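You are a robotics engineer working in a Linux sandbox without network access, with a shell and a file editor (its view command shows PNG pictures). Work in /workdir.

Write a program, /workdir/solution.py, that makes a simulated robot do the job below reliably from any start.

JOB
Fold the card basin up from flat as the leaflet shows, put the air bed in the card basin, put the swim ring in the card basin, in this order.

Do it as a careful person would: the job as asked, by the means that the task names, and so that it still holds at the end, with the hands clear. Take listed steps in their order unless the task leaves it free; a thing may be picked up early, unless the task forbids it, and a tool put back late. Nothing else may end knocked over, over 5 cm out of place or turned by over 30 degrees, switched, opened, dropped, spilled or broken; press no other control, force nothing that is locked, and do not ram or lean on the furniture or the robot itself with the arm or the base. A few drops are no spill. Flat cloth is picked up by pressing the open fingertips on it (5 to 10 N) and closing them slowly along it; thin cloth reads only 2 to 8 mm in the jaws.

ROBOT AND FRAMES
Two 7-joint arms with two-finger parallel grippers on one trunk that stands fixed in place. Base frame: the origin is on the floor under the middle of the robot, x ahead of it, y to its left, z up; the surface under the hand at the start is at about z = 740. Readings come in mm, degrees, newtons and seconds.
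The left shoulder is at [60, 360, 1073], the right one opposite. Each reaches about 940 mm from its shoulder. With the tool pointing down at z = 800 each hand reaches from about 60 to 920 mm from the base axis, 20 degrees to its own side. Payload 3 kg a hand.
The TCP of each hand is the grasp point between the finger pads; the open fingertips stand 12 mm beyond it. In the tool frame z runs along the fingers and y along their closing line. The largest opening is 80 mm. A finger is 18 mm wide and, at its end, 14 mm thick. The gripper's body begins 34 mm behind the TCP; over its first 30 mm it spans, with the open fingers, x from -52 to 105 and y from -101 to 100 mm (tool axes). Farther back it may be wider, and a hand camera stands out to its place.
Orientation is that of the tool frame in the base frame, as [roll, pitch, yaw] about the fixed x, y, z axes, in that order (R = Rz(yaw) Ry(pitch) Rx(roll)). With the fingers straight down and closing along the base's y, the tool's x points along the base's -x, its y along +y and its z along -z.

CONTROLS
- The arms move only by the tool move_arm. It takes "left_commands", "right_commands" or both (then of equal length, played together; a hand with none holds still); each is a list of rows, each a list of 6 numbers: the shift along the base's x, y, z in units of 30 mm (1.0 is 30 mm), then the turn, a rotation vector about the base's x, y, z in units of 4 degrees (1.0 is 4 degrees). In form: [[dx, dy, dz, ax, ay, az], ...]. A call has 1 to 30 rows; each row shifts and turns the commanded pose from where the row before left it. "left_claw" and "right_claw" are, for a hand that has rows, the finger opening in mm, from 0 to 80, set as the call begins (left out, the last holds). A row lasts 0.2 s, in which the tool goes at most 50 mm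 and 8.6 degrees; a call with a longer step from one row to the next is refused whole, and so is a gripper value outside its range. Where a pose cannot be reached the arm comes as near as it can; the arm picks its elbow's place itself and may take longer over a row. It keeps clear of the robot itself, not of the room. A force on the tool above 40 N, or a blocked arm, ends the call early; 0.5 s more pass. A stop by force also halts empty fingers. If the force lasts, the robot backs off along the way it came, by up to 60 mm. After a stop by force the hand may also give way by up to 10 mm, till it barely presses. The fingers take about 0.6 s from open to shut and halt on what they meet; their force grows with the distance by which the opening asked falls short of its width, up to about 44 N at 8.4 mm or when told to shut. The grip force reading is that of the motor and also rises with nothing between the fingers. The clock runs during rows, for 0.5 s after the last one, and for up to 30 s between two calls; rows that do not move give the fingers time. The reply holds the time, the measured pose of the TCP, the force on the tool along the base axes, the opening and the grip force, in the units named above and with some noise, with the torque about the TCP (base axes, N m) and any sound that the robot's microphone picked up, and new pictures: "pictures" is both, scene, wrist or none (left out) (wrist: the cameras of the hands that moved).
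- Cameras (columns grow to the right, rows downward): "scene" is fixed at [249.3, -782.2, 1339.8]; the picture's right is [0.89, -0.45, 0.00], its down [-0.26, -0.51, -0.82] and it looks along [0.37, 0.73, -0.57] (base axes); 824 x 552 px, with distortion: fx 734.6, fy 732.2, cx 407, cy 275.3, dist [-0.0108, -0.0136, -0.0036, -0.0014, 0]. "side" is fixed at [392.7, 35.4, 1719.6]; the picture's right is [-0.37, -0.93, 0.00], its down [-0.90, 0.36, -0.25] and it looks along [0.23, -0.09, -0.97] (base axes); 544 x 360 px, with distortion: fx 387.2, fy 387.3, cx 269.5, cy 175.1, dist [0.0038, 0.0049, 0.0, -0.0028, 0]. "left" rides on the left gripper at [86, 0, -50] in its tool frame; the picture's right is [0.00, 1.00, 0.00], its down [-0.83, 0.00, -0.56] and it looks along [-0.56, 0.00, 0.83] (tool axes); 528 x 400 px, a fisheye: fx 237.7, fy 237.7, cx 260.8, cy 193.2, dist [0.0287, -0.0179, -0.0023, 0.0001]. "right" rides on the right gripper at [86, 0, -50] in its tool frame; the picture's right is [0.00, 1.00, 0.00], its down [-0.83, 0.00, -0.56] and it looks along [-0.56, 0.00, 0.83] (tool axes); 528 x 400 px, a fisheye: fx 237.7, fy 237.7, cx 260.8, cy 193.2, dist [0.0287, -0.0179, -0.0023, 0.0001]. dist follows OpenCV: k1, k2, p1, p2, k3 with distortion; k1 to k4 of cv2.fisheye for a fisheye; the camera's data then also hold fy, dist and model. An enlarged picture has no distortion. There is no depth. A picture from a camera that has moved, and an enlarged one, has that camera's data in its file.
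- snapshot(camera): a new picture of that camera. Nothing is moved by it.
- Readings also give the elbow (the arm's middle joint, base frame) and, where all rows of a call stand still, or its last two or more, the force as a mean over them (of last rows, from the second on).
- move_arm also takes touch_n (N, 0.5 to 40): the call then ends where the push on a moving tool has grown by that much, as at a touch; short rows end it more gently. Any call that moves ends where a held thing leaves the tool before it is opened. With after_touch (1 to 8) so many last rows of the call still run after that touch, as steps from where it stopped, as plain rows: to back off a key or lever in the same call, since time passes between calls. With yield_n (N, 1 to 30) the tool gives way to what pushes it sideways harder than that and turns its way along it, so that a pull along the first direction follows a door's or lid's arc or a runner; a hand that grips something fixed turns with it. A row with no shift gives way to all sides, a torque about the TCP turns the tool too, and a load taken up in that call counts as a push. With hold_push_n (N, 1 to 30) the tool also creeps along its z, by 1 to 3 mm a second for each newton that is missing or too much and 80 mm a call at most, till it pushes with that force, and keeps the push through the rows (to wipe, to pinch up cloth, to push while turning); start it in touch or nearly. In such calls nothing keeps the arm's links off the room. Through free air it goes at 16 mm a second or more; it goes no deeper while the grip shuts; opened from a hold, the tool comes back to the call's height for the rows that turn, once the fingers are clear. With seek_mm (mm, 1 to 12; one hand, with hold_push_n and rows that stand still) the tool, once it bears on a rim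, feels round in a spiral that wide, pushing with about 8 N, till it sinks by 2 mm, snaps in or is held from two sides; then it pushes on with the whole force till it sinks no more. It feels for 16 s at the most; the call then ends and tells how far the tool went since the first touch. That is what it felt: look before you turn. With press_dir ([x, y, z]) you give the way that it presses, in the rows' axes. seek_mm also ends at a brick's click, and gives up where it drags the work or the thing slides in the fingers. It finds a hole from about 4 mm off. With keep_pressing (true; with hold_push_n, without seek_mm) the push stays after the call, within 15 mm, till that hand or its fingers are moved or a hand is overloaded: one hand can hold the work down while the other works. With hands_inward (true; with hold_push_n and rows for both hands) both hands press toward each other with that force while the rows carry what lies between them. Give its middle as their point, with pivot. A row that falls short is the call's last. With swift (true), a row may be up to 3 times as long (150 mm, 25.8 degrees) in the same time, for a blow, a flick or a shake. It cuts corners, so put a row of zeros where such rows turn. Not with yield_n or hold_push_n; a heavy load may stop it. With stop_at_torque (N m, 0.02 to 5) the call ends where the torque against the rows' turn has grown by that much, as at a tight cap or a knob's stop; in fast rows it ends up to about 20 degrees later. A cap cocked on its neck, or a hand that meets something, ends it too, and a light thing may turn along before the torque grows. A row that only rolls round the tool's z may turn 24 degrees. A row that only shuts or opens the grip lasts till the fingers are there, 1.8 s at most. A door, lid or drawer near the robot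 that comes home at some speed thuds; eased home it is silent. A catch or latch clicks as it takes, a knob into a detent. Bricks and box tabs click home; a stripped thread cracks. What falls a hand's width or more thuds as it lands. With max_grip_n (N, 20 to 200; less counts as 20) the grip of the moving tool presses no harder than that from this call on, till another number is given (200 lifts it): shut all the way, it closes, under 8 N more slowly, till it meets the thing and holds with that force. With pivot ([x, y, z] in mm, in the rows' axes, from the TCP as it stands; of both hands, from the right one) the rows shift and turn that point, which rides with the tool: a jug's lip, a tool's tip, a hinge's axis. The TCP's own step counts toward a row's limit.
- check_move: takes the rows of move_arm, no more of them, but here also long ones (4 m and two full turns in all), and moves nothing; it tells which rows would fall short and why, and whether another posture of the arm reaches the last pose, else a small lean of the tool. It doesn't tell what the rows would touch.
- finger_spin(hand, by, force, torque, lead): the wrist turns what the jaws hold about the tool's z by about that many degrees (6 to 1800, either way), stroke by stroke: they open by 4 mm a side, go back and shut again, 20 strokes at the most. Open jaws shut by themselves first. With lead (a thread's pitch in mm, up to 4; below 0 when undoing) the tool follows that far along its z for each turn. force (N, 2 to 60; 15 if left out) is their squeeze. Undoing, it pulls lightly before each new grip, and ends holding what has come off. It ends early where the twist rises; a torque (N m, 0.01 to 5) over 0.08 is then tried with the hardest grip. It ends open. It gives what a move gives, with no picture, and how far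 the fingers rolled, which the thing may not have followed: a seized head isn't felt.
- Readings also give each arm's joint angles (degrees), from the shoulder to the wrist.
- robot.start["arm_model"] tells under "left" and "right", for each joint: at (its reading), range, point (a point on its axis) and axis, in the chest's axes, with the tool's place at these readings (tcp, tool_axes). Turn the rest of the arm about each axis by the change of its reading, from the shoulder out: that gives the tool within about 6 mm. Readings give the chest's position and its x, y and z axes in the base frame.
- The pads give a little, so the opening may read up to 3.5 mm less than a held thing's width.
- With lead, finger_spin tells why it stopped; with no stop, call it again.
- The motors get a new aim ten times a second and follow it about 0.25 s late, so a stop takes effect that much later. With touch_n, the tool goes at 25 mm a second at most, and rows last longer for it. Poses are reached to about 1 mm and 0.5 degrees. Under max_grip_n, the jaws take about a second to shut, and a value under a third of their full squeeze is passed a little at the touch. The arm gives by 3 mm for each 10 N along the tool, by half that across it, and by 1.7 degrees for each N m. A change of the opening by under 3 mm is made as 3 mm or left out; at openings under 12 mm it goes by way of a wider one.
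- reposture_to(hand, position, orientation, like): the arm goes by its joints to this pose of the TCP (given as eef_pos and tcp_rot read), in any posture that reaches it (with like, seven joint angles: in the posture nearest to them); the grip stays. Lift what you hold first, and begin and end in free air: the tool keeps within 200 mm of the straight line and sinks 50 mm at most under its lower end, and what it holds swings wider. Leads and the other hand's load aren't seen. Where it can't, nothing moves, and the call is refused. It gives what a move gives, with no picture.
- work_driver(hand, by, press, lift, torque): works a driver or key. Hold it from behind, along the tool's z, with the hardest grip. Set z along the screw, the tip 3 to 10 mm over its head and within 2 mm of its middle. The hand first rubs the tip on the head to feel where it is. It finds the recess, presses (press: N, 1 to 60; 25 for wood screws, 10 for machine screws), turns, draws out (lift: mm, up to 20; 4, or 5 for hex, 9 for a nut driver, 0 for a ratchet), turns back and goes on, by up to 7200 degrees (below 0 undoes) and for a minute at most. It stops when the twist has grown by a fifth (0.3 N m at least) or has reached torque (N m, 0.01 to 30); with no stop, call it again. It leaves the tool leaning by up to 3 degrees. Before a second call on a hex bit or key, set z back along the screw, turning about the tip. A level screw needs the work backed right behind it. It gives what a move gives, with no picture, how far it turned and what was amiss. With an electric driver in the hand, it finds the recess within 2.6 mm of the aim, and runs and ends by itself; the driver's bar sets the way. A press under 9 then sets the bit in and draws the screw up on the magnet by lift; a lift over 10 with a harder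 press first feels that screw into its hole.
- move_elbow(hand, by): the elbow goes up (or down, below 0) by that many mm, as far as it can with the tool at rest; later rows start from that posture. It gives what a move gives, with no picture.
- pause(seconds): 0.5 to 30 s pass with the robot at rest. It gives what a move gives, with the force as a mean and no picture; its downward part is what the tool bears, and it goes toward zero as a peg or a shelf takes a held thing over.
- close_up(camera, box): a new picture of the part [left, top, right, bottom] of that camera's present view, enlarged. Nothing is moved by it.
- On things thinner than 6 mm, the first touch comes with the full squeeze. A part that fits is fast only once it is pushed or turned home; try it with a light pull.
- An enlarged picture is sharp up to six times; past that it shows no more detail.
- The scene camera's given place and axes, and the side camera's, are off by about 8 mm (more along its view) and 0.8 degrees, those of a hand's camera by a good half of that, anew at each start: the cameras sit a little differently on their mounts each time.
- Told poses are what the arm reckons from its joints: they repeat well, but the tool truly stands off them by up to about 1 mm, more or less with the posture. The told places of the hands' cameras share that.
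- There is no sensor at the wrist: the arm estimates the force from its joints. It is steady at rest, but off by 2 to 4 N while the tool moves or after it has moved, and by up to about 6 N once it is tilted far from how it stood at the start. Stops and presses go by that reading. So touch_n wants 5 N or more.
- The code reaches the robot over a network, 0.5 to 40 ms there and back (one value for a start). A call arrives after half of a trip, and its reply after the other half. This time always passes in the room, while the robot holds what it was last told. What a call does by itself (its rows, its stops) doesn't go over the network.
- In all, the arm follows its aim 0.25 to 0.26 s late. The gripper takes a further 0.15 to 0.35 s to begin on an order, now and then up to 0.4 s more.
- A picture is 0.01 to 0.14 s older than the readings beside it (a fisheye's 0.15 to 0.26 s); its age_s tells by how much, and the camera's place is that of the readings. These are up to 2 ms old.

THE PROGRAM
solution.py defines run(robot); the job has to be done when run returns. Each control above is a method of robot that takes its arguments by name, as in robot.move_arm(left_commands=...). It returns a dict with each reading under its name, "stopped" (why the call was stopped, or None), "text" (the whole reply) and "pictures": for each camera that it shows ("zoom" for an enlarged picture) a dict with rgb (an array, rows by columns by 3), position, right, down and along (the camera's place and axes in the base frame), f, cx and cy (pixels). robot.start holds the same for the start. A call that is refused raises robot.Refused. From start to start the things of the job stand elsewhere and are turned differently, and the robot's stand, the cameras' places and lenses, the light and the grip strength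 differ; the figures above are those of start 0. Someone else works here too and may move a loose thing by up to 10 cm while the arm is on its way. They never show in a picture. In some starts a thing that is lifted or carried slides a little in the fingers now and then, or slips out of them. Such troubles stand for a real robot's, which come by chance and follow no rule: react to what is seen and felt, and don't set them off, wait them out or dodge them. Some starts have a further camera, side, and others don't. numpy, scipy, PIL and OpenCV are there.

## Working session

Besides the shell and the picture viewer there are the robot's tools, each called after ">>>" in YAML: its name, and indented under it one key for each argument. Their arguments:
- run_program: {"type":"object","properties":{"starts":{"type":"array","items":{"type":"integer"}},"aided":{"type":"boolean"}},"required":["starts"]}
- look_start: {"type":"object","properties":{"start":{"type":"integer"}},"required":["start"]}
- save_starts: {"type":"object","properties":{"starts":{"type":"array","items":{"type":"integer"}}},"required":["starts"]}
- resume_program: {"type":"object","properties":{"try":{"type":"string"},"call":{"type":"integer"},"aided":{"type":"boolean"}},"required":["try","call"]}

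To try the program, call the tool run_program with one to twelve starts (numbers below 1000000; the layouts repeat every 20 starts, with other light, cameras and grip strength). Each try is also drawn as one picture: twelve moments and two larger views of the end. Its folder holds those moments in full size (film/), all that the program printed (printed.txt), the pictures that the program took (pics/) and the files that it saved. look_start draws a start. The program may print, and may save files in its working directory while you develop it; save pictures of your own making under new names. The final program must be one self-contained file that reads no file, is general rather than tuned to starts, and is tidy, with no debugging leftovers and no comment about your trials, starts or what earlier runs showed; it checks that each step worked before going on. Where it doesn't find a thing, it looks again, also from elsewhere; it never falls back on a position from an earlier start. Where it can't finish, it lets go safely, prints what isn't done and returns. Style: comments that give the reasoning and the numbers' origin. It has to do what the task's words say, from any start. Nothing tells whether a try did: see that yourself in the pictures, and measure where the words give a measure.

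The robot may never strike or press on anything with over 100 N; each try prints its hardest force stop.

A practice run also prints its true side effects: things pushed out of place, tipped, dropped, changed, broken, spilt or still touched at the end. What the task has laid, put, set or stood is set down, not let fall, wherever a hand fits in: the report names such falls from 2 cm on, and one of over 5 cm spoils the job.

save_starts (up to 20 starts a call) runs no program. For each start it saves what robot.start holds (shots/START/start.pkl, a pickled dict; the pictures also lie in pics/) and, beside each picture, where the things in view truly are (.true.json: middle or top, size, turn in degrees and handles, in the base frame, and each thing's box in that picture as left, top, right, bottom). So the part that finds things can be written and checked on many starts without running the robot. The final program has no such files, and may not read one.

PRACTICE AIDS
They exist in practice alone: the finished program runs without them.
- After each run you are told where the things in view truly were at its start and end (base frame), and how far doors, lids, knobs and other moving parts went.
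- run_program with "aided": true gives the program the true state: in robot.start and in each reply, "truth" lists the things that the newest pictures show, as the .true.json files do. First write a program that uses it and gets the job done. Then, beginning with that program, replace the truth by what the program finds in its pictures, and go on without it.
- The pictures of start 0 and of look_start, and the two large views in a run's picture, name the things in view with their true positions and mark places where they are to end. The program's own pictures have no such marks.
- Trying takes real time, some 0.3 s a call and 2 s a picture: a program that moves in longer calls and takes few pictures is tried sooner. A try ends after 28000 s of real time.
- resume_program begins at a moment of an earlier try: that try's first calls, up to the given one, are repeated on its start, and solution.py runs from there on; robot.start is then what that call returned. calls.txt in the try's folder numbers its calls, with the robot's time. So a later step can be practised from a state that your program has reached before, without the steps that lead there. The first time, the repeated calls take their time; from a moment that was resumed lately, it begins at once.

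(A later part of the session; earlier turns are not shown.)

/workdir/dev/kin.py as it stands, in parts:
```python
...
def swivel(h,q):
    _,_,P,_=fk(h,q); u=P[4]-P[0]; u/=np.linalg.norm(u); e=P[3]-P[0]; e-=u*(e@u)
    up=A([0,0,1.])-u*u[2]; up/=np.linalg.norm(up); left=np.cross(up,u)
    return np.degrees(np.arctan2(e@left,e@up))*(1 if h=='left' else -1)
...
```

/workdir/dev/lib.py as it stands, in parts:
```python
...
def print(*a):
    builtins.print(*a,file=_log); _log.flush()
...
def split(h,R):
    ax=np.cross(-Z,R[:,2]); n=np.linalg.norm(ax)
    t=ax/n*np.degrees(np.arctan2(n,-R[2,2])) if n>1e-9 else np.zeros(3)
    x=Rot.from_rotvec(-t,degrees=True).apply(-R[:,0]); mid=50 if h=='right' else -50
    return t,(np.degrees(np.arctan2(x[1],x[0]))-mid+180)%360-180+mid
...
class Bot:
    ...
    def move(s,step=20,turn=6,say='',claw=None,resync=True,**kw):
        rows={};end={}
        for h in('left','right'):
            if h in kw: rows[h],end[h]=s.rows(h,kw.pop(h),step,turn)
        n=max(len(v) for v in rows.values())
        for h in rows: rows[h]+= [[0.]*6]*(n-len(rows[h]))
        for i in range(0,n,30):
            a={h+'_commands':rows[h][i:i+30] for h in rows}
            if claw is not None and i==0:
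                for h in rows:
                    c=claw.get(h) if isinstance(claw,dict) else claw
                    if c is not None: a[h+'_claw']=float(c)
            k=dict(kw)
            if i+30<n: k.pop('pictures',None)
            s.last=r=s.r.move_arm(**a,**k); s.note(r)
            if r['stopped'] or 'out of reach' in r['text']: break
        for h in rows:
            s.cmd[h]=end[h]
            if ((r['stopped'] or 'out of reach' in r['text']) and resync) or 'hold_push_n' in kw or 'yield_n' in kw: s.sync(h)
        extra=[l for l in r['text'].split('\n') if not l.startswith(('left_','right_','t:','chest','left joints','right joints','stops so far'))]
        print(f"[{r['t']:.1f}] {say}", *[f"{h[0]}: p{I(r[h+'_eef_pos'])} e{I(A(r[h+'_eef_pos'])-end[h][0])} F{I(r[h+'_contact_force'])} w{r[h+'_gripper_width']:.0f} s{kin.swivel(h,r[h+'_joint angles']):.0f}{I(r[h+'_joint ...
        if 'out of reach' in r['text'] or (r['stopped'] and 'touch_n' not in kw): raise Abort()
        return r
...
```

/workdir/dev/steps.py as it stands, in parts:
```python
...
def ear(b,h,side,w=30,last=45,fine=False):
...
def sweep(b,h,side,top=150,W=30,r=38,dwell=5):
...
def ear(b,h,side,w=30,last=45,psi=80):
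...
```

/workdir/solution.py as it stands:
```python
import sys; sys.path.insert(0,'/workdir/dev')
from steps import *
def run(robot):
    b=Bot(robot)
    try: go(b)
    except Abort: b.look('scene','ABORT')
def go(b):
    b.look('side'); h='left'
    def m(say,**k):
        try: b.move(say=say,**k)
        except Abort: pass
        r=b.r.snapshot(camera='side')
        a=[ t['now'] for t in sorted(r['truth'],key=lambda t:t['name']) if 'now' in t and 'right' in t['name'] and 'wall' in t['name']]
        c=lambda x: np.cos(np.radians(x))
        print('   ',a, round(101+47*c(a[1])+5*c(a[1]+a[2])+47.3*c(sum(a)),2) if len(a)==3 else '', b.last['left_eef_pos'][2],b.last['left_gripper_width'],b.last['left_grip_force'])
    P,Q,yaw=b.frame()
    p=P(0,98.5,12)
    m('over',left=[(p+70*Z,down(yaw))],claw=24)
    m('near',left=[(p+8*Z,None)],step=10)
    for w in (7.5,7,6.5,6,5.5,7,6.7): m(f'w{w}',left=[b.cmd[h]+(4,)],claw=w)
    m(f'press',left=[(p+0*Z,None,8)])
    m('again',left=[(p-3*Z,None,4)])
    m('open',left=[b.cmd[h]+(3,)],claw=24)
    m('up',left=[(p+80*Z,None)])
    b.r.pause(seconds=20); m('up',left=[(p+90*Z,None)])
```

```bash
cd /workdir; python3 - <<'P'
import pickle,cv2,numpy as np,json,glob
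from scipy.spatial.transform import Rotation as Rot
np.set_printoptions(precision=2,suppress=True,linewidth=200)
for s in range(0,20,2):
    d=pickle.load(open(f'shots/{s}/start.pkl','rb'))
    o=[]
    for h in('left','right'):
        p=d['pictures'][h]; R=Rot.from_euler('xyz',d[h+'_tcp_rot'],degrees=True).as_matrix()
        o.append(f"{p['model']} {p['rgb'].shape[:2]} f{p['f']} {R.T@(p['position']-np.array(d[h+'_eef_pos']))} {R.T@p['along']}")
    print(s,o[0], o[0]==o[1])
d=pickle.load(open('shots/1/start.pkl','rb')); a=d['pictures']['left']['rgb'][20:240,20:370,::-1]
d=pickle.load(open('shots/18/start.pkl','rb')); b=d['pictures']['right']['rgb'][:,:,::-1]
cv2.imwrite('tmp/v.png',np.hstack([cv2.resize(a,None,fx=2.5,fy=2.5,interpolation=cv2.INTER_CUBIC),cv2.resize(b,(726,550),interpolation=cv2.INTER_CUBIC)]))
P
```

```text
0 fisheye (400, 528) f237.7 [ 85.8   -0.45 -50.9 ] [-0.56 -0.    0.83] False
2 fisheye (400, 528) f237.7 [ 85.4  -0.1 -50.7] [-0.56 -0.    0.83] False
4 fisheye (400, 528) f237.7 [ 86.5    0.55 -50.7 ] [-0.56  0.    0.83] False
6 fisheye (400, 528) f237.7 [ 86.41  -0.7  -50.45] [-0.56 -0.    0.83] False
8 fisheye (400, 528) f237.7 [ 86.49   0.6  -50.45] [-0.56  0.    0.83] False
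10 fisheye (400, 528) f237.7 [ 86.4    0.35 -50.5 ] [-0.56 -0.    0.83] False
12 fisheye (400, 528) f237.7 [ 86.6   -0.75 -50.6 ] [-0.56 -0.    0.83] False
14 fisheye (400, 528) f237.7 [ 85.6   0.5 -50.7] [-0.56  0.    0.83] False
16 fisheye (400, 528) f237.7 [ 86.7    0.15 -50.7 ] [-0.56  0.    0.83] False
18 fisheye (400, 528) f237.7 [ 85.6   0.6 -50.6] [-0.56 -0.    0.83] False
```

View /workdir/tmp/v.png

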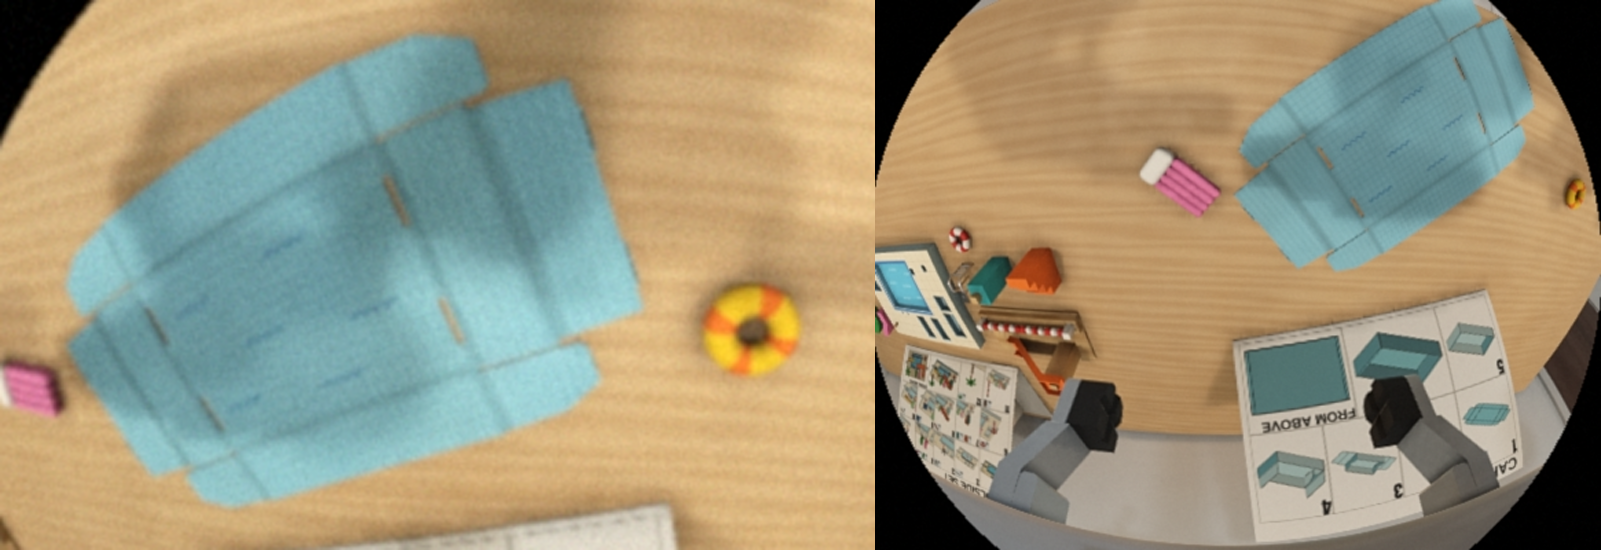

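```bash
mkdir -p /workdir/src; cd /workdir/src; cat > 1_base.py <<'E'
"""Fold a roll-end card basin with two hands, then put the air bed and the swim ring in it.

Units are mm, degrees and newtons. The card's own frame has u across the floor (away
from the robot), v along it (to the robot's left) and its height above the table.
A `side` is -1 for the near long wall and +1 for the far one, an `end` -1 for the
right and +1 for the left.
"""
import re

import cv2
import numpy as np
from scipy.optimize import least_squares
from scipy.spatial.transform import Rotation

X, Y, Z = np.eye(3)
HANDS = ('left', 'right')
END = {'left': 1, 'right': -1}
OTHER = {'left': 'right', 'right': 'left'}

TABLE = 740.0       # height of the table top, from the robot's description
TIP = 12.0          # the fingertips stand this far beyond the TCP
FINGER = 14.0       # a finger's thickness along the closing line
PALM = 34.0         # the gripper's body begins this far behind the TCP

# The blank, measured in pictures. It is 2 mm thick and creased in its middle plane.
HALF_U, HALF_V = 68.5, 101.0        # from the floor's middle to its creases
WALL = 46.5                         # a long wall, from crease to edge
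EAR_V = 98.0                        # the ears' creases
OUTER, TOP, INNER = 47.0, 5.0, 45.6  # an end flap: outer wall, wall top, inner wall


class Snag(Exception):
    """A move or a check has failed; the step may be tried again."""


def turned(axis, degrees):
    return Rotation.from_rotvec(np.asarray(axis, float) * degrees, degrees=True).as_matrix()


def down(yaw):
    """Fingers straight down. At yaw 0 they close along y, with the camera toward the robot."""
    return turned(Z, yaw) @ np.diag([-1.0, 1.0, -1.0])


def across(hand, yaw=0.0):
    """Fingers down and closing across a card of this yaw, the camera on the hand's outer side."""
    return down(yaw - 90 * END[hand])


def ray(degrees, first=np.array([1.0, 0.0]), second=np.array([0.0, 1.0])):
    """The unit vector that many degrees from `first` toward `second`."""
    return np.cos(np.radians(degrees)) * first + np.sin(np.radians(degrees)) * second


def wrapped(degrees, period=360):
    return (degrees + period / 2) % period - period / 2


# ---------------------------------------------------------------- the card

class Outline:
    """A panel's polygon in its own plane, with points every 5 mm along its edges."""

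    def __init__(self, corners):
        corners = np.array(corners, float)
        rim, marks, tangents = [], [], []
        for a, b in zip(corners, np.roll(corners, -1, axis=0)):
            length = np.linalg.norm(b - a)
            rim += list(np.linspace(a, b, int(length / 20) + 1, endpoint=False))
            count = int(length / 5)
            marks += list(np.linspace(a, b, count + 1, endpoint=False)[1:])
            tangents += [(b - a) / length] * count
        self.rim, self.marks, self.tangents = np.array(rim), np.array(marks), np.array(tangents)


def strip(root, tip, length):
    return Outline([(-root, 0), (root, 0), (tip, length), (-tip, length)])


FLOOR_PANEL = Outline([(u * HALF_U, v * HALF_V) for u, v in ((-1, -1), (1, -1), (1, 1), (-1, 1))])
WALL_PANEL = strip(98.7, 98.7, WALL)
EAR_PANEL = Outline([(1.5, 0), (44.5, 0), (42, 42), (29.5, 65.4), (1.5, 65.4)])
FLAP_PANELS = ((strip(69.3, 69.3, OUTER), OUTER), (strip(69.3, 66, TOP), TOP),
               (strip(66, 63.5, INNER), INNER))

PLACE = ['x', 'y', 'yaw']
WALLS = [('wall', side) for side in (-1, 1)]
EARS = [('ear', side, end) for side in (-1, 1) for end in (-1, 1)]
FLAPS = {end: [('flap', end, crease) for crease in range(3)] for end in (-1, 1)}


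class Card(dict):
    """The floor's place (x, y, yaw) and the angle of every crease, 0 when flat."""

    @classmethod
    def flat(cls, x, y, yaw):
        return cls(dict.fromkeys(WALLS + EARS + FLAPS[-1] + FLAPS[1], 0.0), x=x, y=y, yaw=yaw)

    def changed(self, values):
        return Card({**self, **values})

    def half_turned(self):
        """The same card with its sides and ends named the other way round."""
        card = self.changed({'yaw': wrapped(self['yaw'] + 180)})
        for _, side in WALLS:
            card['wall', side] = self['wall', -side]
        for _, side, end in EARS:
            card['ear', side, end] = self['ear', -side, -end]
        for _, end, crease in FLAPS[-1] + FLAPS[1]:
            card['flap', end, crease] = self['flap', -end, crease]
        return card

    @property
    def u(self):
        return ray(self['yaw'], X, Y)

    @property
    def v(self):
        return ray(self['yaw'] + 90, X, Y)

    def point(self, u=0.0, v=0.0, height=0.0):
        return np.array([self['x'], self['y'], TABLE + height]) + u * self.u + v * self.v

    def local(self, point):
        offset = np.asarray(point)[:2] - (self['x'], self['y'])
        return offset @ self.u[:2], offset @ self.v[:2]

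    def panels(self):
        """Each panel as its outline, its origin and its two axes."""
        middle, u, v = self.point(height=1), self.u, self.v
        yield FLOOR_PANEL, middle, np.array([u, v])
        for side in (-1, 1):
            root, angle = middle + side * HALF_U * u, self['wall', side]
            up, inward = ray(angle, side * u, Z), ray(angle + 90, side * u, Z)
            yield WALL_PANEL, root, np.array([v, up])
            for end in (-1, 1):
                out = ray(self['ear', side, end], end * v, inward)
                yield EAR_PANEL, root + end * EAR_V * v, np.array([up, out])
        for end in (-1, 1):
            root, angle = middle + end * HALF_V * v, 0.0
            for crease, (outline, length) in zip(FLAPS[end], FLAP_PANELS):
                angle += self[crease]
                out = ray(angle, end * v, Z)
                yield outline, root, np.array([u, out])
                root = root + length * out

    def rims(self):
        return [origin + outline.rim @ axes for outline, origin, axes in self.panels()]

    def marks(self, ahead=0.0):
        """The points along all edges, moved that far along their edges."""
        return np.vstack([origin + (outline.marks + ahead * outline.tangents) @ axes
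                          for outline, origin, axes in self.panels()])


E
cat > 2_vision.py <<'E'
# ---------------------------------------------------------------- seeing

def sampled(image, pixels):
    pixels = pixels.astype(np.float32)
    return cv2.remap(image, pixels[..., 0], pixels[..., 1], cv2.INTER_LINEAR)


def opened(mask, size):
    return cv2.morphologyEx(mask.astype(np.uint8), cv2.MORPH_OPEN, np.ones((size, size), np.uint8))


def blobs(mask):
    """The (row, column) indices of each connected part of a mask, the largest first."""
    count, labels = cv2.connectedComponents(mask.astype(np.uint8))
    sizes = np.bincount(labels.ravel(), minlength=count)[1:]
    return [np.argwhere(labels == label + 1) for label in np.argsort(-sizes)[:6]]


class View:
    """A picture of a hand's camera, sorted into colours by ratios that shadows don't change."""

    def __init__(self, hand, picture, mounts):
        self.hand, self.lens, self.mounts = hand, picture, mounts
        self.place = np.array(picture['position'], float)
        self.axes = np.array([picture[name] for name in ('right', 'down', 'along')], float).T
        rgb = cv2.GaussianBlur(picture['rgb'].astype(np.float32), (0, 0), 0.8)
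        r, g, b = np.moveaxis(rgb + 1, -1, 0)
        lit = rgb.max(axis=-1) > 25
        self.warmth = r - b     # linear in the colour, so half-way is the middle of a blurred edge
        self.colours = {name: (mask & lit).astype(np.float32) for name, mask in {
            'card': (g > 1.22 * r) & (b > 1.15 * r),
            'wood': (r > 1.3 * b) & (r > g) & (r < 1.6 * g) & (g > 1.1 * b) & (g < 2.2 * b),
            'yellow': (g > 2.6 * b) & (r > g) & (r < 1.55 * g),
            'orange': (r > 3.2 * b) & (r >= 1.55 * g),
            'pink': (r > 1.4 * g) & (b > 1.1 * g),
            'white': (r < 1.3 * b) & (g < 1.15 * r) & (g > 70),
        }.items()}

    def project(self, points, mount=None):
        """Pixels of base points. `mount` is how the camera truly sits: a shift and a turn."""
        mount = self.mounts[self.hand] if mount is None else mount
        local = ((points - self.place) @ self.axes - mount[:3]) @ turned(mount[3:], 1)
        radius = np.hypot(local[..., 0], local[..., 1]) + 1e-9
        angle = np.arctan2(radius, local[..., 2])
        held = np.minimum(angle, 1.2)   # the lens's polynomial holds only within its picture
        scale = angle * np.polyval([*self.lens['dist'][3::-1], 1], held ** 2) / radius
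        return np.stack([self.lens['cx'] + self.lens['f'] * scale * local[..., 0],
                         self.lens['cy'] + self.lens['fy'] * scale * local[..., 1]], axis=-1)

    def shows(self, colour, points):
        return sampled(self.colours[colour], self.project(points)) > 0.5

    def silhouette(self, card):
        rims = card.rims()
        pixels = np.round(16 * self.project(np.vstack(rims))).astype(np.int32)
        mask = np.zeros(self.warmth.shape, np.uint8)
        for polygon in np.split(pixels, np.cumsum([len(rim) for rim in rims])[:-1]):
            cv2.fillPoly(mask, [polygon], 1, shift=4)
        return mask

    def agreement(self, card):
        """Pixels of card colour inside the model's silhouette, less those of bare table."""
        inside = self.silhouette(card) > 0
        return float(self.colours['card'][inside].sum() - self.colours['wood'][inside].sum())

    def border(self, card):
        """Which marks lie on the silhouette, with their pixels and outward normals."""
        pixels = self.project(card.marks())
        along = self.project(card.marks(ahead=1)) - pixels
        normals = along[:, ::-1] * (1, -1) / (np.linalg.norm(along, axis=1, keepdims=True) + 1e-9)
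        beside = pixels[:, None] + np.array([-2.5, 2.5])[:, None] * normals[:, None]
        covered = sampled(self.silhouette(card), beside) > 0
        chosen = np.flatnonzero(covered[:, 0] != covered[:, 1])
        return chosen, pixels[chosen], (normals * np.where(covered[:, :1], 1, -1))[chosen]

    def edges(self, card, reach):
        """For the silhouette's marks, the nearest place within `reach` pixels where card meets table."""
        chosen, pixels, normals = self.border(card)
        if not len(chosen):
            return chosen, pixels, normals
        steps = np.arange(-reach - 3, reach + 3.1, 0.5)
        lines = pixels[:, None] + steps[:, None] * normals[:, None]
        warmth = sampled(self.warmth, lines)
        # Judge each place by the colours 3 pixels (6 steps) to either side, clear of the blur.
        inner, outer = warmth[:, :-13], warmth[:, 13:]
        before, after = warmth[:, 6:-7] - (inner + outer) / 2, warmth[:, 7:-6] - (inner + outer) / 2
        good = ((sampled(self.colours['card'], lines)[:, :-13] > 0.5)
                & (sampled(self.colours['wood'], lines)[:, 13:] > 0.5) & (before <= 0) & (after > 0))
        offsets = np.where(good, steps[6:-7] + 0.5 * before / np.minimum(before - after, -1e-6), np.inf)
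        offset = offsets[np.arange(len(chosen)), np.abs(offsets).argmin(axis=1)]
        found = np.isfinite(offset)
        return chosen[found], pixels[found] + offset[found, None] * normals[found], normals[found]

    def misfit(self, card):
        """How many of the silhouette's marks the picture bears out, and how many it contradicts."""
        _, pixels, normals = self.border(card)
        if not len(pixels):
            return 0, 0
        beside = pixels[:, None] + np.array([-3.0, 3.0])[:, None] * normals[:, None]
        cyan, wood = (sampled(self.colours[name], beside) > 0.5 for name in ('card', 'wood'))
        return int((cyan[:, 0] & wood[:, 1]).sum()), int((wood[:, 0] | cyan[:, 1]).sum())


def rough_fit(views, guess, free):
    """Walk the free values, in shrinking steps, to where the silhouette covers the most card."""
    def score(card):
        # A small price on straying keeps an angle that no view shows at its expected value.
        return (sum(view.agreement(card) for view in views)
                - sum(2 * abs(card[key] - guess[key]) for key in free if key not in PLACE))

    card, best = guess, score(guess)
    for step in (24, 12, 6, 3):
        improved = True
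        while improved:
            improved = False
            for key in free:
                for change in (step, -step):
                    trial = card.changed({key: card[key] + change / (3 if key == 'yaw' else 1)})
                    if key in PLACE or 0 <= trial[key] <= 150:
                        value = score(trial)
                        if value > best:
                            card, best, improved = trial, value, True
    return card


def fine_fit(views, card, free, mounts=None):
    """Lay the silhouette on the edges in the pictures. Given `mounts`, fit and update them too."""
    def unpack(values):
        fitted = dict(zip(HANDS, values[len(free):].reshape(-1, 6)))
        return card.changed(dict(zip(free, values))), fitted

    def residuals(values, matches):
        trial, fitted = unpack(values)
        marks = trial.marks()
        gaps = [((view.project(marks[chosen], fitted.get(view.hand)) - pixels) * normals).sum(axis=1)
                for view, (chosen, pixels, normals) in zip(views, matches)]
        return np.concatenate(gaps + [(values - expected) / spread])

    values = np.array([card[key] for key in free], float)
    spread = [100.0 if key in PLACE else 10.0 for key in free]
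    if mounts:
        values = np.concatenate([values, np.zeros(12)])
        spread += 2 * ([5.0] * 3 + [0.5] * 3)   # the stated errors of a hand's camera
    expected, spread = values.copy(), np.array(spread)
    for reach, softness in ((14, 4.0), (7, 1.5), (4, 0.6), (3, 0.5)):
        matches = [view.edges(unpack(values)[0], reach) for view in views]
        values = least_squares(residuals, values, args=(matches,), loss='cauchy', f_scale=softness,
                               max_nfev=12).x
        if mounts:
            mounts.update(unpack(values)[1])
    return unpack(values)[0]


def fits(views, card):
    """Whether the pictures bear out this card along at least 400 mm of edge, and little else."""
    agreeing, contradicting = np.sum([view.misfit(card) for view in views], axis=0)
    return agreeing >= 80 and contradicting <= 0.12 * agreeing


def table_grid(height, pitch):
    """Points over the part of the table that the arms reach."""
    xs, ys = np.meshgrid(np.arange(150.0, 900, pitch), np.arange(-620.0, 620, pitch), indexing='ij')
    return np.stack([xs, ys, np.full(xs.shape, TABLE + height)], axis=-1)


def find_blank(views):
    """The flat blank, from the largest patch of its colour; the leaflet's drawings are far smaller."""
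    grid = table_grid(1, 4)
    patches = blobs(opened(np.any([view.shows('card', grid) for view in views], axis=0), 3))
    if not patches or len(patches[0]) * 4 ** 2 < 15000:     # a fifth of the blank's area
        return None
    x, y, _ = grid[tuple(patches[0].T)].mean(axis=0)
    trials = [rough_fit(views, Card.flat(x, y, yaw), PLACE) for yaw in (-60, 0, 60)]
    card = max(trials, key=lambda trial: sum(view.agreement(trial) for view in views))
    return card.changed({'yaw': wrapped(card['yaw'], 180)})


def find_edge(views):
    """The x of the table's front edge, which runs along y: where the wood ends for good."""
    grid = table_grid(0, 2)
    found = []
    for view in views:
        near = grid[:, np.abs(grid[0, :, 1] - view.place[1]) < 220]
        wood = opened(view.shows('wood', near), 5) > 0
        seen = sampled(np.ones_like(view.warmth), view.project(near)) > 0.5
        cyan = view.shows('card', near)
        for column in np.flatnonzero(wood.any(axis=0)):
            first = wood[:, column].argmax()
            before = slice(max(first - 10, 0), first)
            if first and seen[before, column].all() and not cyan[before, column].any():
                found.append(near[first, column, 0] - 1)
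    found = np.array(found)
    if len(found) < 40:
        return None
    # The arms hide parts of the edge, so take the value on which most columns agree.
    mode = found[np.argmax([(np.abs(found - x) <= 3).sum() for x in found])]
    agreeing = found[np.abs(found - mode) <= 4]
    return float(agreeing.mean()) if len(agreeing) >= 40 else None


E
cat > 3_arms.py <<'E'
# ---------------------------------------------------------------- moving

def lean_and_yaw(hand, rotation):
    """A tool's orientation as a lean from straight down and a yaw within the wrist's range."""
    axis = np.cross(-Z, rotation[:, 2])
    sine = np.linalg.norm(axis)
    lean = axis / max(sine, 1e-9) * np.degrees(np.arctan2(sine, -rotation[2, 2]))
    back = turned(lean, -1) @ -rotation[:, 0]
    middle = -50 * END[hand]    # of the last joint's travel
    return lean, middle + wrapped(np.degrees(np.arctan2(back[1], back[0])) - middle)


class Arms:
    """Moves the hands through absolute poses, and counts the clicks that are heard."""

    def __init__(self, robot):
        self.robot, self.reading, self.clicks = robot, robot.start, 0
        self.aim = {hand: self.measured(hand) for hand in HANDS}

    def measured(self, hand):
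        rotation = Rotation.from_euler('xyz', self.reading[hand + '_tcp_rot'], degrees=True)
        return np.array(self.reading[hand + '_eef_pos'], float), rotation.as_matrix()

    def width(self, hand):
        return self.reading[hand + '_gripper_width']

    def call(self, control, **arguments):
        try:
            self.reading = getattr(self.robot, control)(**arguments)
        except self.robot.Refused as refusal:
            raise Snag(f'{control} was refused: {refusal}') from refusal
        self.clicks += sum(line.count('click') for line in self.reading['text'].split('\n')
                           if line.startswith('heard'))

    def track(self, hand, way, step, turn):
        """One pose a row. `way` lists (position, rotation) or (position, rotation, rows)."""
        poses = [self.aim[hand]]
        for position, rotation, *rows in way:
            start = poses[-1][0]
            (lean0, yaw0), (lean1, yaw1) = (lean_and_yaw(hand, r) for r in (poses[-1][1], rotation))
            needed = max(np.linalg.norm(position - start) / step,
                         np.hypot(np.linalg.norm(lean1 - lean0), yaw1 - yaw0) / turn)
            count = rows[0] if rows else max(1, int(np.ceil(needed)))
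            for share in np.arange(1, count + 1) / count:
                poses.append((start + share * (position - start),
                              turned(lean0 + share * (lean1 - lean0), 1) @ down(yaw0 + share * (yaw1 - yaw0))))
        return poses[1:]

    def rows(self, hand, poses):
        return [[*map(float, (p1 - p0) / 30), *map(float, Rotation.from_matrix(r1 @ r0.T).as_rotvec(degrees=True) / 4)]
                for (p0, r0), (p1, r1) in zip([self.aim[hand]] + poses, poses)]

    def move(self, ways, jaws=None, step=20, turn=6, carrying=False, **options):
        """Play the hands' ways together; `jaws` are the openings set as they begin.

        The robot also stops when a springy flap leaves the fingers. That only counts
        when `carrying`; otherwise the rest of the way is played from there.
        """
        tracks = {hand: self.track(hand, ways.get(hand, []), step, turn) or [self.aim[hand]] for hand in HANDS}
        length = max(map(len, tracks.values()))
        tracks = {hand: poses + poses[-1:] * (length - len(poses)) for hand, poses in tracks.items()}
        claws = {hand + '_claw': float(opening) for hand, opening in (jaws or {}).items()}
        done = 0
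        while done < length:
            parts = {hand: poses[done:done + 30] for hand, poses in tracks.items()}
            self.call('move_arm', **{hand + '_commands': self.rows(hand, parts[hand]) for hand in HANDS},
                      **claws, **options)
            stopped, text, claws = self.reading['stopped'], self.reading['text'], {}
            if not stopped and 'out of reach' not in text:
                self.aim = {hand: poses[-1] for hand, poses in parts.items()}
                done += 30
                continue
            self.aim = {hand: self.measured(hand) for hand in HANDS}
            left_tool = re.search(r'row (\d+).*held thing left', text)
            if left_tool and not carrying:
                done += max(1, int(left_tool.group(1)))
            elif stopped and not left_tool and 'touch_n' in options:
                return
            else:
                raise Snag(stopped or 'a pose is out of reach')

    def grip(self, hand, opening, rows=1, **options):
        """Set the jaws with the hands at rest. A row that shuts them lasts till they are there."""
        self.move({hand: [(*self.aim[hand], rows)]}, {hand: opening}, **options)

    def drawn_back(self, hand, distance):
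        position, rotation = self.aim[hand]
        return position - distance * rotation[:, 2], rotation

    def raised(self, hand, height):
        position, rotation = self.aim[hand]
        return np.array([*position[:2], max(position[2], height)]), rotation

    def take_posture(self, hand, joints):
        """Keep the tool where it is and bring the arm into the posture nearest to these joints."""
        position, rotation = self.aim[hand]
        try:
            self.call('reposture_to', hand=hand, position=position.tolist(), like=list(joints),
                      orientation=Rotation.from_matrix(rotation).as_euler('xyz', degrees=True).tolist())
        except Snag:
            pass    # nothing has moved, and the rows will tell if this posture won't do


E
cd /workdir; cat > tmp/t1.py <<'E'
import pickle,glob,json,time
exec(open('src/1_base.py').read()+open('src/2_vision.py').read())
ims=[]
for s in range(20):
    d=pickle.load(open(f'shots/{s}/start.pkl','rb'))
    T={}
    for f in glob.glob(f'shots/{s}/pics/*.true.json'):
        j=json.load(open(f))
        for t in (j if isinstance(j,list) else j['things']):
            if 'centre' in t and 'now' not in t: T[t['name']]=t
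    m={h:np.zeros(6) for h in HANDS}
    vs=[View(h,d['pictures'][h],m) for h in HANDS]
    t0=time.time(); c=find_blank(vs); t1=time.time()
    c2=fine_fit(vs,c,PLACE,m); t2=time.time()
    t=T['card basin']; e=lambda c:(round(c['x']-t['centre'][0],1),round(c['y']-t['centre'][1],1),round(wrapped(c['yaw']-t['yaw']+90,180),1))
    print(s,*map(float,e(c)),'|',*map(float,e(c2)),[v.misfit(c2) for v in vs],find_edge(vs),f'{t1-t0:.1f} {t2-t1:.1f}')
    v=vs[1]; a=np.zeros((400,528,3),np.uint8)
    for k,col in dict(card=(255,200,0),wood=(60,110,150),yellow=(0,255,255),orange=(0,100,255),pink=(200,0,255),white=(255,255,255)).items(): a[v.colours[k]>0]=col
    ims.append(cv2.resize(a,(316,240),interpolation=cv2.INTER_AREA))
cv2.imwrite('tmp/v.png',np.vstack([np.hstack(ims[i:i+5]) for i in range(0,20,5)]))
E
python3 tmp/t1.py
```

```text
0 0.1 -2.4 -1.0 | -0.7 -2.9 -0.4 [(219, 0), (222, 0)] 429.95454545454544 0.2 0.1
1 -0.6 -0.1 -1.0 | -4.3 -1.0 -0.3 [(229, 0), (228, 0)] None 0.2 0.2
2 5.3 -2.6 -1.0 | 4.0 -3.7 -0.3 [(196, 0), (192, 0)] 434.54545454545456 0.2 0.1
3 -0.0 -3.2 -1.0 | -1.5 -2.2 0.3 [(228, 0), (227, 0)] None 0.2 0.1
4 -1.0 -2.0 -1.0 | 0.0 -0.5 -0.1 [(218, 0), (215, 0)] 432.05699481865287 0.2 0.1
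5 -0.6 -0.3 -1.0 | -4.6 -2.2 -0.7 [(230, 0), (225, 0)] 373.6950354609929 0.2 0.1
6 -7.6 0.0 0.0 | -6.7 0.1 0.5 [(180, 0), (225, 0)] 321.20588235294116 0.2 0.1
7 1.5 0.0 -1.0 | 0.7 -0.3 -0.1 [(227, 0), (227, 0)] 382.34375 0.2 0.1
8 0.1 -0.3 -2.0 | -6.7 3.1 -0.7 [(229, 0), (225, 0)] 417.3545454545455 0.2 0.2
9 0.9 -4.6 0.0 | 1.0 -0.8 -0.1 [(224, 0), (225, 0)] 380.41237113402065 0.2 0.2
10 0.5 -1.1 1.0 | -4.8 -4.1 0.6 [(228, 0), (226, 0)] 328.6666666666667 0.2 0.1
11 4.2 3.9 0.0 | 3.8 2.5 0.2 [(212, 0), (112, 0)] None 0.2 0.1
12 2.3 0.7 0.0 | -1.4 4.5 0.7 [(218, 0), (220, 0)] 427.55595667870034 0.2 0.1
13 -1.1 -5.0 0.0 | -3.5 0.8 -0.0 [(192, 0), (216, 0)] 427.04371584699453 0.2 0.2
14 -3.4 4.8 0.0 | -4.9 1.9 -0.0 [(221, 0), (200, 0)] 418.7413793103448 0.2 0.1
15 -4.5 -1.0 0.0 | -5.6 1.2 -0.2 [(124, 0), (231, 0)] 326.734693877551 0.2 0.2
16 -0.2 3.1 2.0 | -0.5 1.8 0.8 [(226, 0), (227, 0)] 332.5 0.2 0.1
17 1.4 0.6 0.0 | -3.7 -0.6 0.0 [(198, 0), (202, 0)] 377.41696113074204 0.2 0.1
18 -4.7 -0.2 1.0 | 2.8 1.0 -0.8 [(198, 0), (212, 0)] None 0.2 0.1
19 2.8 -0.2 -1.0 | 0.6 -3.5 0.1 [(229, 0), (199, 0)] 382.6637168141593 0.2 0.1
```

View /workdir/tmp/v.png

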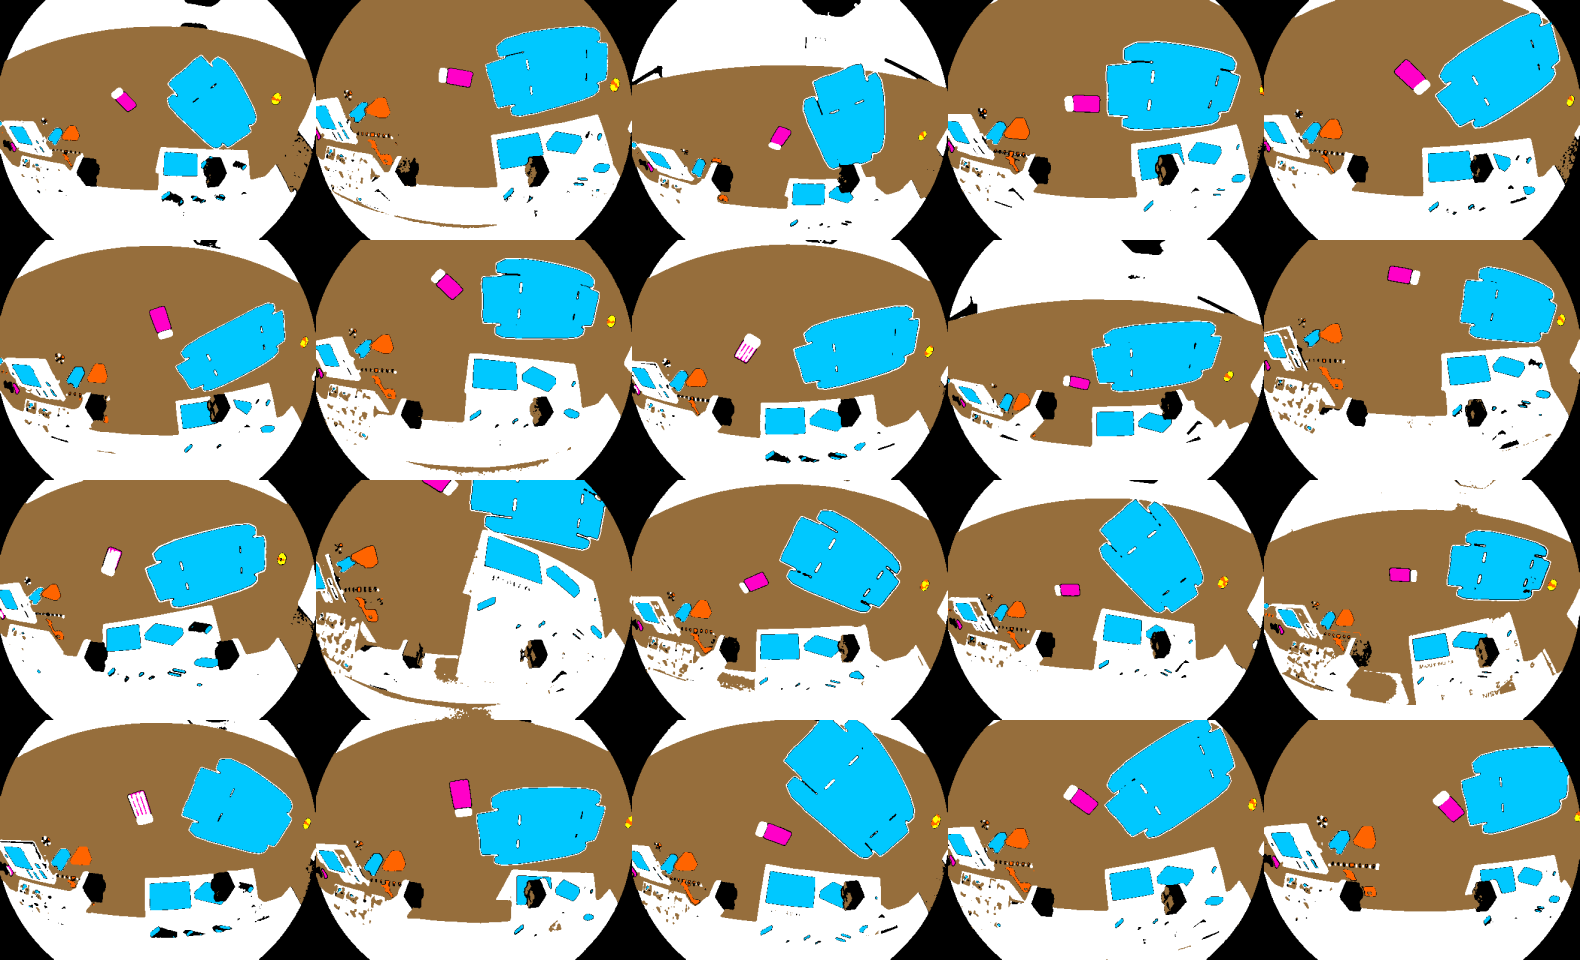

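```bash
cd /workdir/src; cat >> 2_vision.py <<'E'
@dataclass
class Toy:
    name: str
    width: float                # between the jaws
    length: float
    spot: float                 # its v in the basin, which leaves room for the fingers
    place: np.ndarray = None    # where it was last seen, on the table's plane
    yaw: float = 0.0            # of its length

    def patches(self, view, grid):
        """Patches of the grid, at half the toy's height, that have its colours."""
        if self.name == 'swim ring':
            yellow = view.shows('yellow', grid)
            painted = cv2.morphologyEx((yellow | view.shows('orange', grid)).astype(np.uint8),
                                       cv2.MORPH_CLOSE, np.ones((3, 3), np.uint8))
            yield from (patch for patch in blobs(painted) if yellow[tuple(patch.T)].mean() > 0.3)
            return
        pink, white = view.shows('pink', grid), view.shows('white', grid)
        for tubes in blobs(opened(pink, 3)):
            if len(tubes) * 2 ** 2 > 0.35 * self.width * self.length:
                # The white pillow covers one end of the pink tubes.
                near = np.linalg.norm(grid - grid[tuple(tubes.T)].mean(axis=0), axis=-1) < 62
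                yield blobs(opened((pink | white) & near, 3))[0]

    def find(self, views):
        """Take the toy's place from the steepest view that shows it whole. False if none does."""
        grid, sightings = table_grid(10, 2), []
        for view in views:
            for patch in self.patches(view, grid):
                points = grid[tuple(patch.T)][:, :2].astype(np.float32)
                middle, sides, angle = cv2.minAreaRect(points)
                slant = np.linalg.norm(view.place[:2] - middle) / (view.place[2] - TABLE)
                # Seen aslant, the toy's 18 mm of height add to its outline on both sides alike.
                excess = np.sort(sides) - (self.width, self.length)
                if slant < 2 and np.all((-9 < excess) & (excess < 8 + 18 * slant)):
                    sightings.append((slant, middle, angle + 90 * (sides[1] > sides[0])))
        if sightings:
            _, middle, self.yaw = min(sightings)
            self.place = np.array([*middle, TABLE])
        return bool(sightings)


E
sed -i 's/^import re$/import re\nfrom dataclasses import dataclass/' 1_base.py
cat > 4_geom.py <<'E'
# ---------------------------------------------------------------- where the fingers go

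class LongWall:
    """Poses at one long wall, by its angle from flat, for a hand that closes across it at v."""

    def __init__(self, card, side, v, hand, lift=0.0):
        self.crease = card.point(side * HALF_U, v, 1 + lift)
        self.out, self.upright = side * card.u, across(hand, card['yaw'])

    def along(self, angle):
        return ray(angle, self.out, Z)

    def face(self, angle):
        """The normal of the wall's inner face."""
        return self.along(angle + 90)

    def outside(self, angle, radius=WALL):
        """A point on the wall's outer face; by default its edge."""
        return self.crease + radius * self.along(angle) - self.face(angle)

    def tool(self, angle):
        return turned(np.cross(self.out, Z), angle - 90) @ self.upright

    def grip(self, angle, radius=34.0):
        """The fingers in the wall's plane, the TCP that far from the crease."""
        return self.crease + radius * self.along(angle), self.tool(angle)

    def pad(self, point, angle, opening, depth, gap=0.0):
        """The outer finger's pad `gap` short of a point, its tip `depth` past it, leaning like a wall."""
        return point + (opening / 2 - gap) * self.face(angle) - (depth - TIP) * self.along(angle), self.tool(angle)


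def ear_pose(card, side, end, wall_angle, ear_angle, opening):
    """The pose at which a finger's back pushes an ear that stands at this angle.

    The fingers lie parallel to the ear's crease and touch it 38 mm out, short of its
    slanted corner. They start 40 degrees round, so that only the finger's edge touches
    and the hand stays off the wall, and end flat against the ear.
    """
    up, inward = ray(wall_angle, side * card.u, Z), ray(wall_angle + 90, side * card.u, Z)

    def way(angle):
        return ray(angle, end * card.v, inward)

    heading = 40 + ear_angle * 50 / 90
    closing, sideways, reach = way(heading), way(heading - 90), opening / 2 + FINGER
    tips = (card.point(side * HALF_U, end * EAR_V, 1) + 38 * way(ear_angle) + 1.5 * way(ear_angle - 90)
            - reach * closing + 9 * sideways)    # 9: half a finger's width
    lowest = tips[2] - reach * abs(closing[2]) - 9 * abs(sideways[2])
    position = tips + up * ((TABLE + 5 - lowest) / up[2] + TIP)     # 5 mm clear of the table
    return position, np.stack([sideways, np.cross(-up, sideways), -up], axis=1)


class EndFlap:
    """Poses at one end flap for a hand that closes along v.

    Points are (out, height): outward from the floor's end crease, and above the table.
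    """

    def __init__(self, card, end):
        self.card, self.end = card, end

    def pose(self, point, lean, offset):
        """The fingertips at `point`, leaning outward; `offset` picks the spot on the closing line."""
        out, height = np.asarray(point, float) + TIP * ray(90 - lean) - offset * ray(-lean)
        return (self.card.point(0, self.end * (HALF_V + out), height),
                turned(self.card.u, -self.end * lean) @ down(self.card['yaw']))

    @staticmethod
    def tip(tilt, outer, inner):
        """The flap's free edge, by the floor's tilt about its other end and the walls' angles to it."""
        return ((-2 * HALF_V, 0) + 2 * HALF_V * ray(tilt) + ray(tilt + 90) + OUTER * ray(tilt + outer)
                + TOP * ray(tilt + (outer + inner) / 2) + INNER * ray(tilt + inner))

    @staticmethod
    def over(angle, radius):
        """A point on the inner wall's back as it swings over the upright outer wall."""
        return (0, 1 + OUTER) + radius * ray(angle) + ray(angle - 90)


def gap_to(card, point, half_u, half_v):
    """How far a point lies outside a rectangle round the card's middle."""
    u, v = card.local(point)
    return np.hypot(max(abs(u) - half_u, 0), max(abs(v) - half_v, 0))


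def between(first, last, count):
    """Cards on the straight way from one place to another, without the first."""
    return [first.changed({key: first[key] + share * (last[key] - first[key]) for key in PLACE})
            for share in np.arange(1, count + 1) / count]


E
cat > 5_job.py <<'E'
# ---------------------------------------------------------------- the job

# Joint angles (alike for both arms) from the arm's model, with the elbow swung out by
# 35, 50 and 70 degrees. They keep the wrist off its stops when the tool leans.
ELBOW_HIGH = (-73, 35, 88, 144, -51, 47, -36)
ELBOW_OUT = (-73, 50, 89, 143, -63, 59, -28)
ELBOW_WIDE = (-73, 69, 92, 141, -76, 75, 67)
ELBOW_UP = (0, 0, 0, 130, 0, 55, 0)

CLEAR = TABLE + 130     # a TCP this high passes over a flap that stands straight up
LIFTED, UPRIGHT = 40, 76    # least angles of a wall that can be gripped, and that is folded


class Unfinished(Exception):
    """A step has failed for good."""


class Job:
    def __init__(self, robot):
        self.robot, self.arms = robot, Arms(robot)
        self.mounts = {hand: np.zeros(6) for hand in HANDS}
        self.card = self.expected = self.edge = None
        self.posture, self.locked, self.held = ELBOW_HIGH, set(), None
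        self.bed, self.ring = Toy('air bed', 40, 82, spot=-35), Toy('swim ring', 54, 54, spot=40)

    # ------------------------------------------------------------ looking

    def views(self, hands=HANDS):
        """New pictures, after a rest that outlasts a picture's age."""
        self.arms.call('pause', seconds=0.5)
        return [View(hand, self.robot.snapshot(camera=hand)['pictures'][hand], self.mounts) for hand in hands]

    def stand_by(self, height=160):
        """Both hands open above the card's ends, where each camera looks in at it."""
        x, y = np.clip(self.card['x'] - 20, 450, 600), self.card['y']
        self.arms.move({hand: [self.arms.raised(hand, CLEAR)] for hand in HANDS}, step=30)
        self.arms.move({hand: [(np.array([x, y + 200 * END[hand], TABLE + height]), across(hand))]
                        for hand in HANDS}, dict.fromkeys(HANDS, 80), step=35, turn=8)
        for hand in HANDS:
            self.arms.take_posture(hand, self.posture)

    def views_from_front(self, x, y, height):
        """Both cameras looking away from the robot, from either side of y."""
        self.arms.move({hand: [self.arms.raised(hand, CLEAR),
                               (np.array([x, y + 140 * END[hand], TABLE + height]), down(0))]
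                        for hand in HANDS}, dict.fromkeys(HANDS, 80), step=35, turn=8)
        return self.views()

    def survey(self):
        """Find the blank, the table's edge and the toys, and how the cameras truly sit.

        The blank's known outline, seen from two headings of each hand, fixes both its
        own place and each camera's shift and turn on its mount.
        """
        first = [View(hand, self.robot.start['pictures'][hand], self.mounts) for hand in HANDS]
        self.card = find_blank(first)
        for height in (190, 250, 310):
            x, y = (self.card['x'] - 70, self.card['y']) if self.card else (480, 0)
            views = self.views_from_front(np.clip(x, 450, 560), y, height)
            self.card = find_blank(views)
            if self.card:
                self.stand_by()
                views += self.views()
                self.card = fine_fit(views, self.card, PLACE, self.mounts)
                self.edge = find_edge(views)
                if self.edge and all(fits([view], self.card) for view in views):
                    for toy in (self.bed, self.ring):
                        toy.find(views) or toy.find(first)
                    return
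        raise Unfinished("the blank or the table's edge was not found")

    def look(self, *guesses):
        """Measure the card anew, starting from these guesses at its shape, the likeliest first."""
        free = PLACE + WALLS + [ear for ear in EARS if ear[2] not in self.locked]
        free += [crease for end in (-1, 1) if end not in self.locked for crease in FLAPS[end]]

        def best(cards):
            # A later guess has to win by 60 pixels, more than noise in the colours makes.
            return max(enumerate(cards), key=lambda item: sum(view.agreement(item[1]) for view in views)
                       - 60 * bool(item[0]))[1]

        for height in (160, 240, 320):
            self.stand_by(height)
            views = self.views()
            card = best([rough_fit(views, rough_fit(views, guess, PLACE), free) for guess in guesses])
            card = fine_fit(views, card, free)
            if not fits(views, card):
                # It has been moved or has slipped: try every heading.
                card = best([rough_fit(views, guess.changed({'yaw': guess['yaw'] + turn}), PLACE)
                             for guess in guesses for turn in range(0, 360, 30)])
                card = fine_fit(views, rough_fit(views, card, free), free)
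            if fits(views, card):
                self.card = card.changed({'yaw': wrapped(card['yaw'])})
                for toy in (self.bed, self.ring):
                    toy.find(views)
                return
        raise Unfinished('the card is not seen in any shape that it should have')

    # ------------------------------------------------------------ doing a step and checking it

    def achieve(self, what, done, act, tries=3):
        """Act and look until the pictures show that it is done."""
        for _ in range(tries):
            if done():
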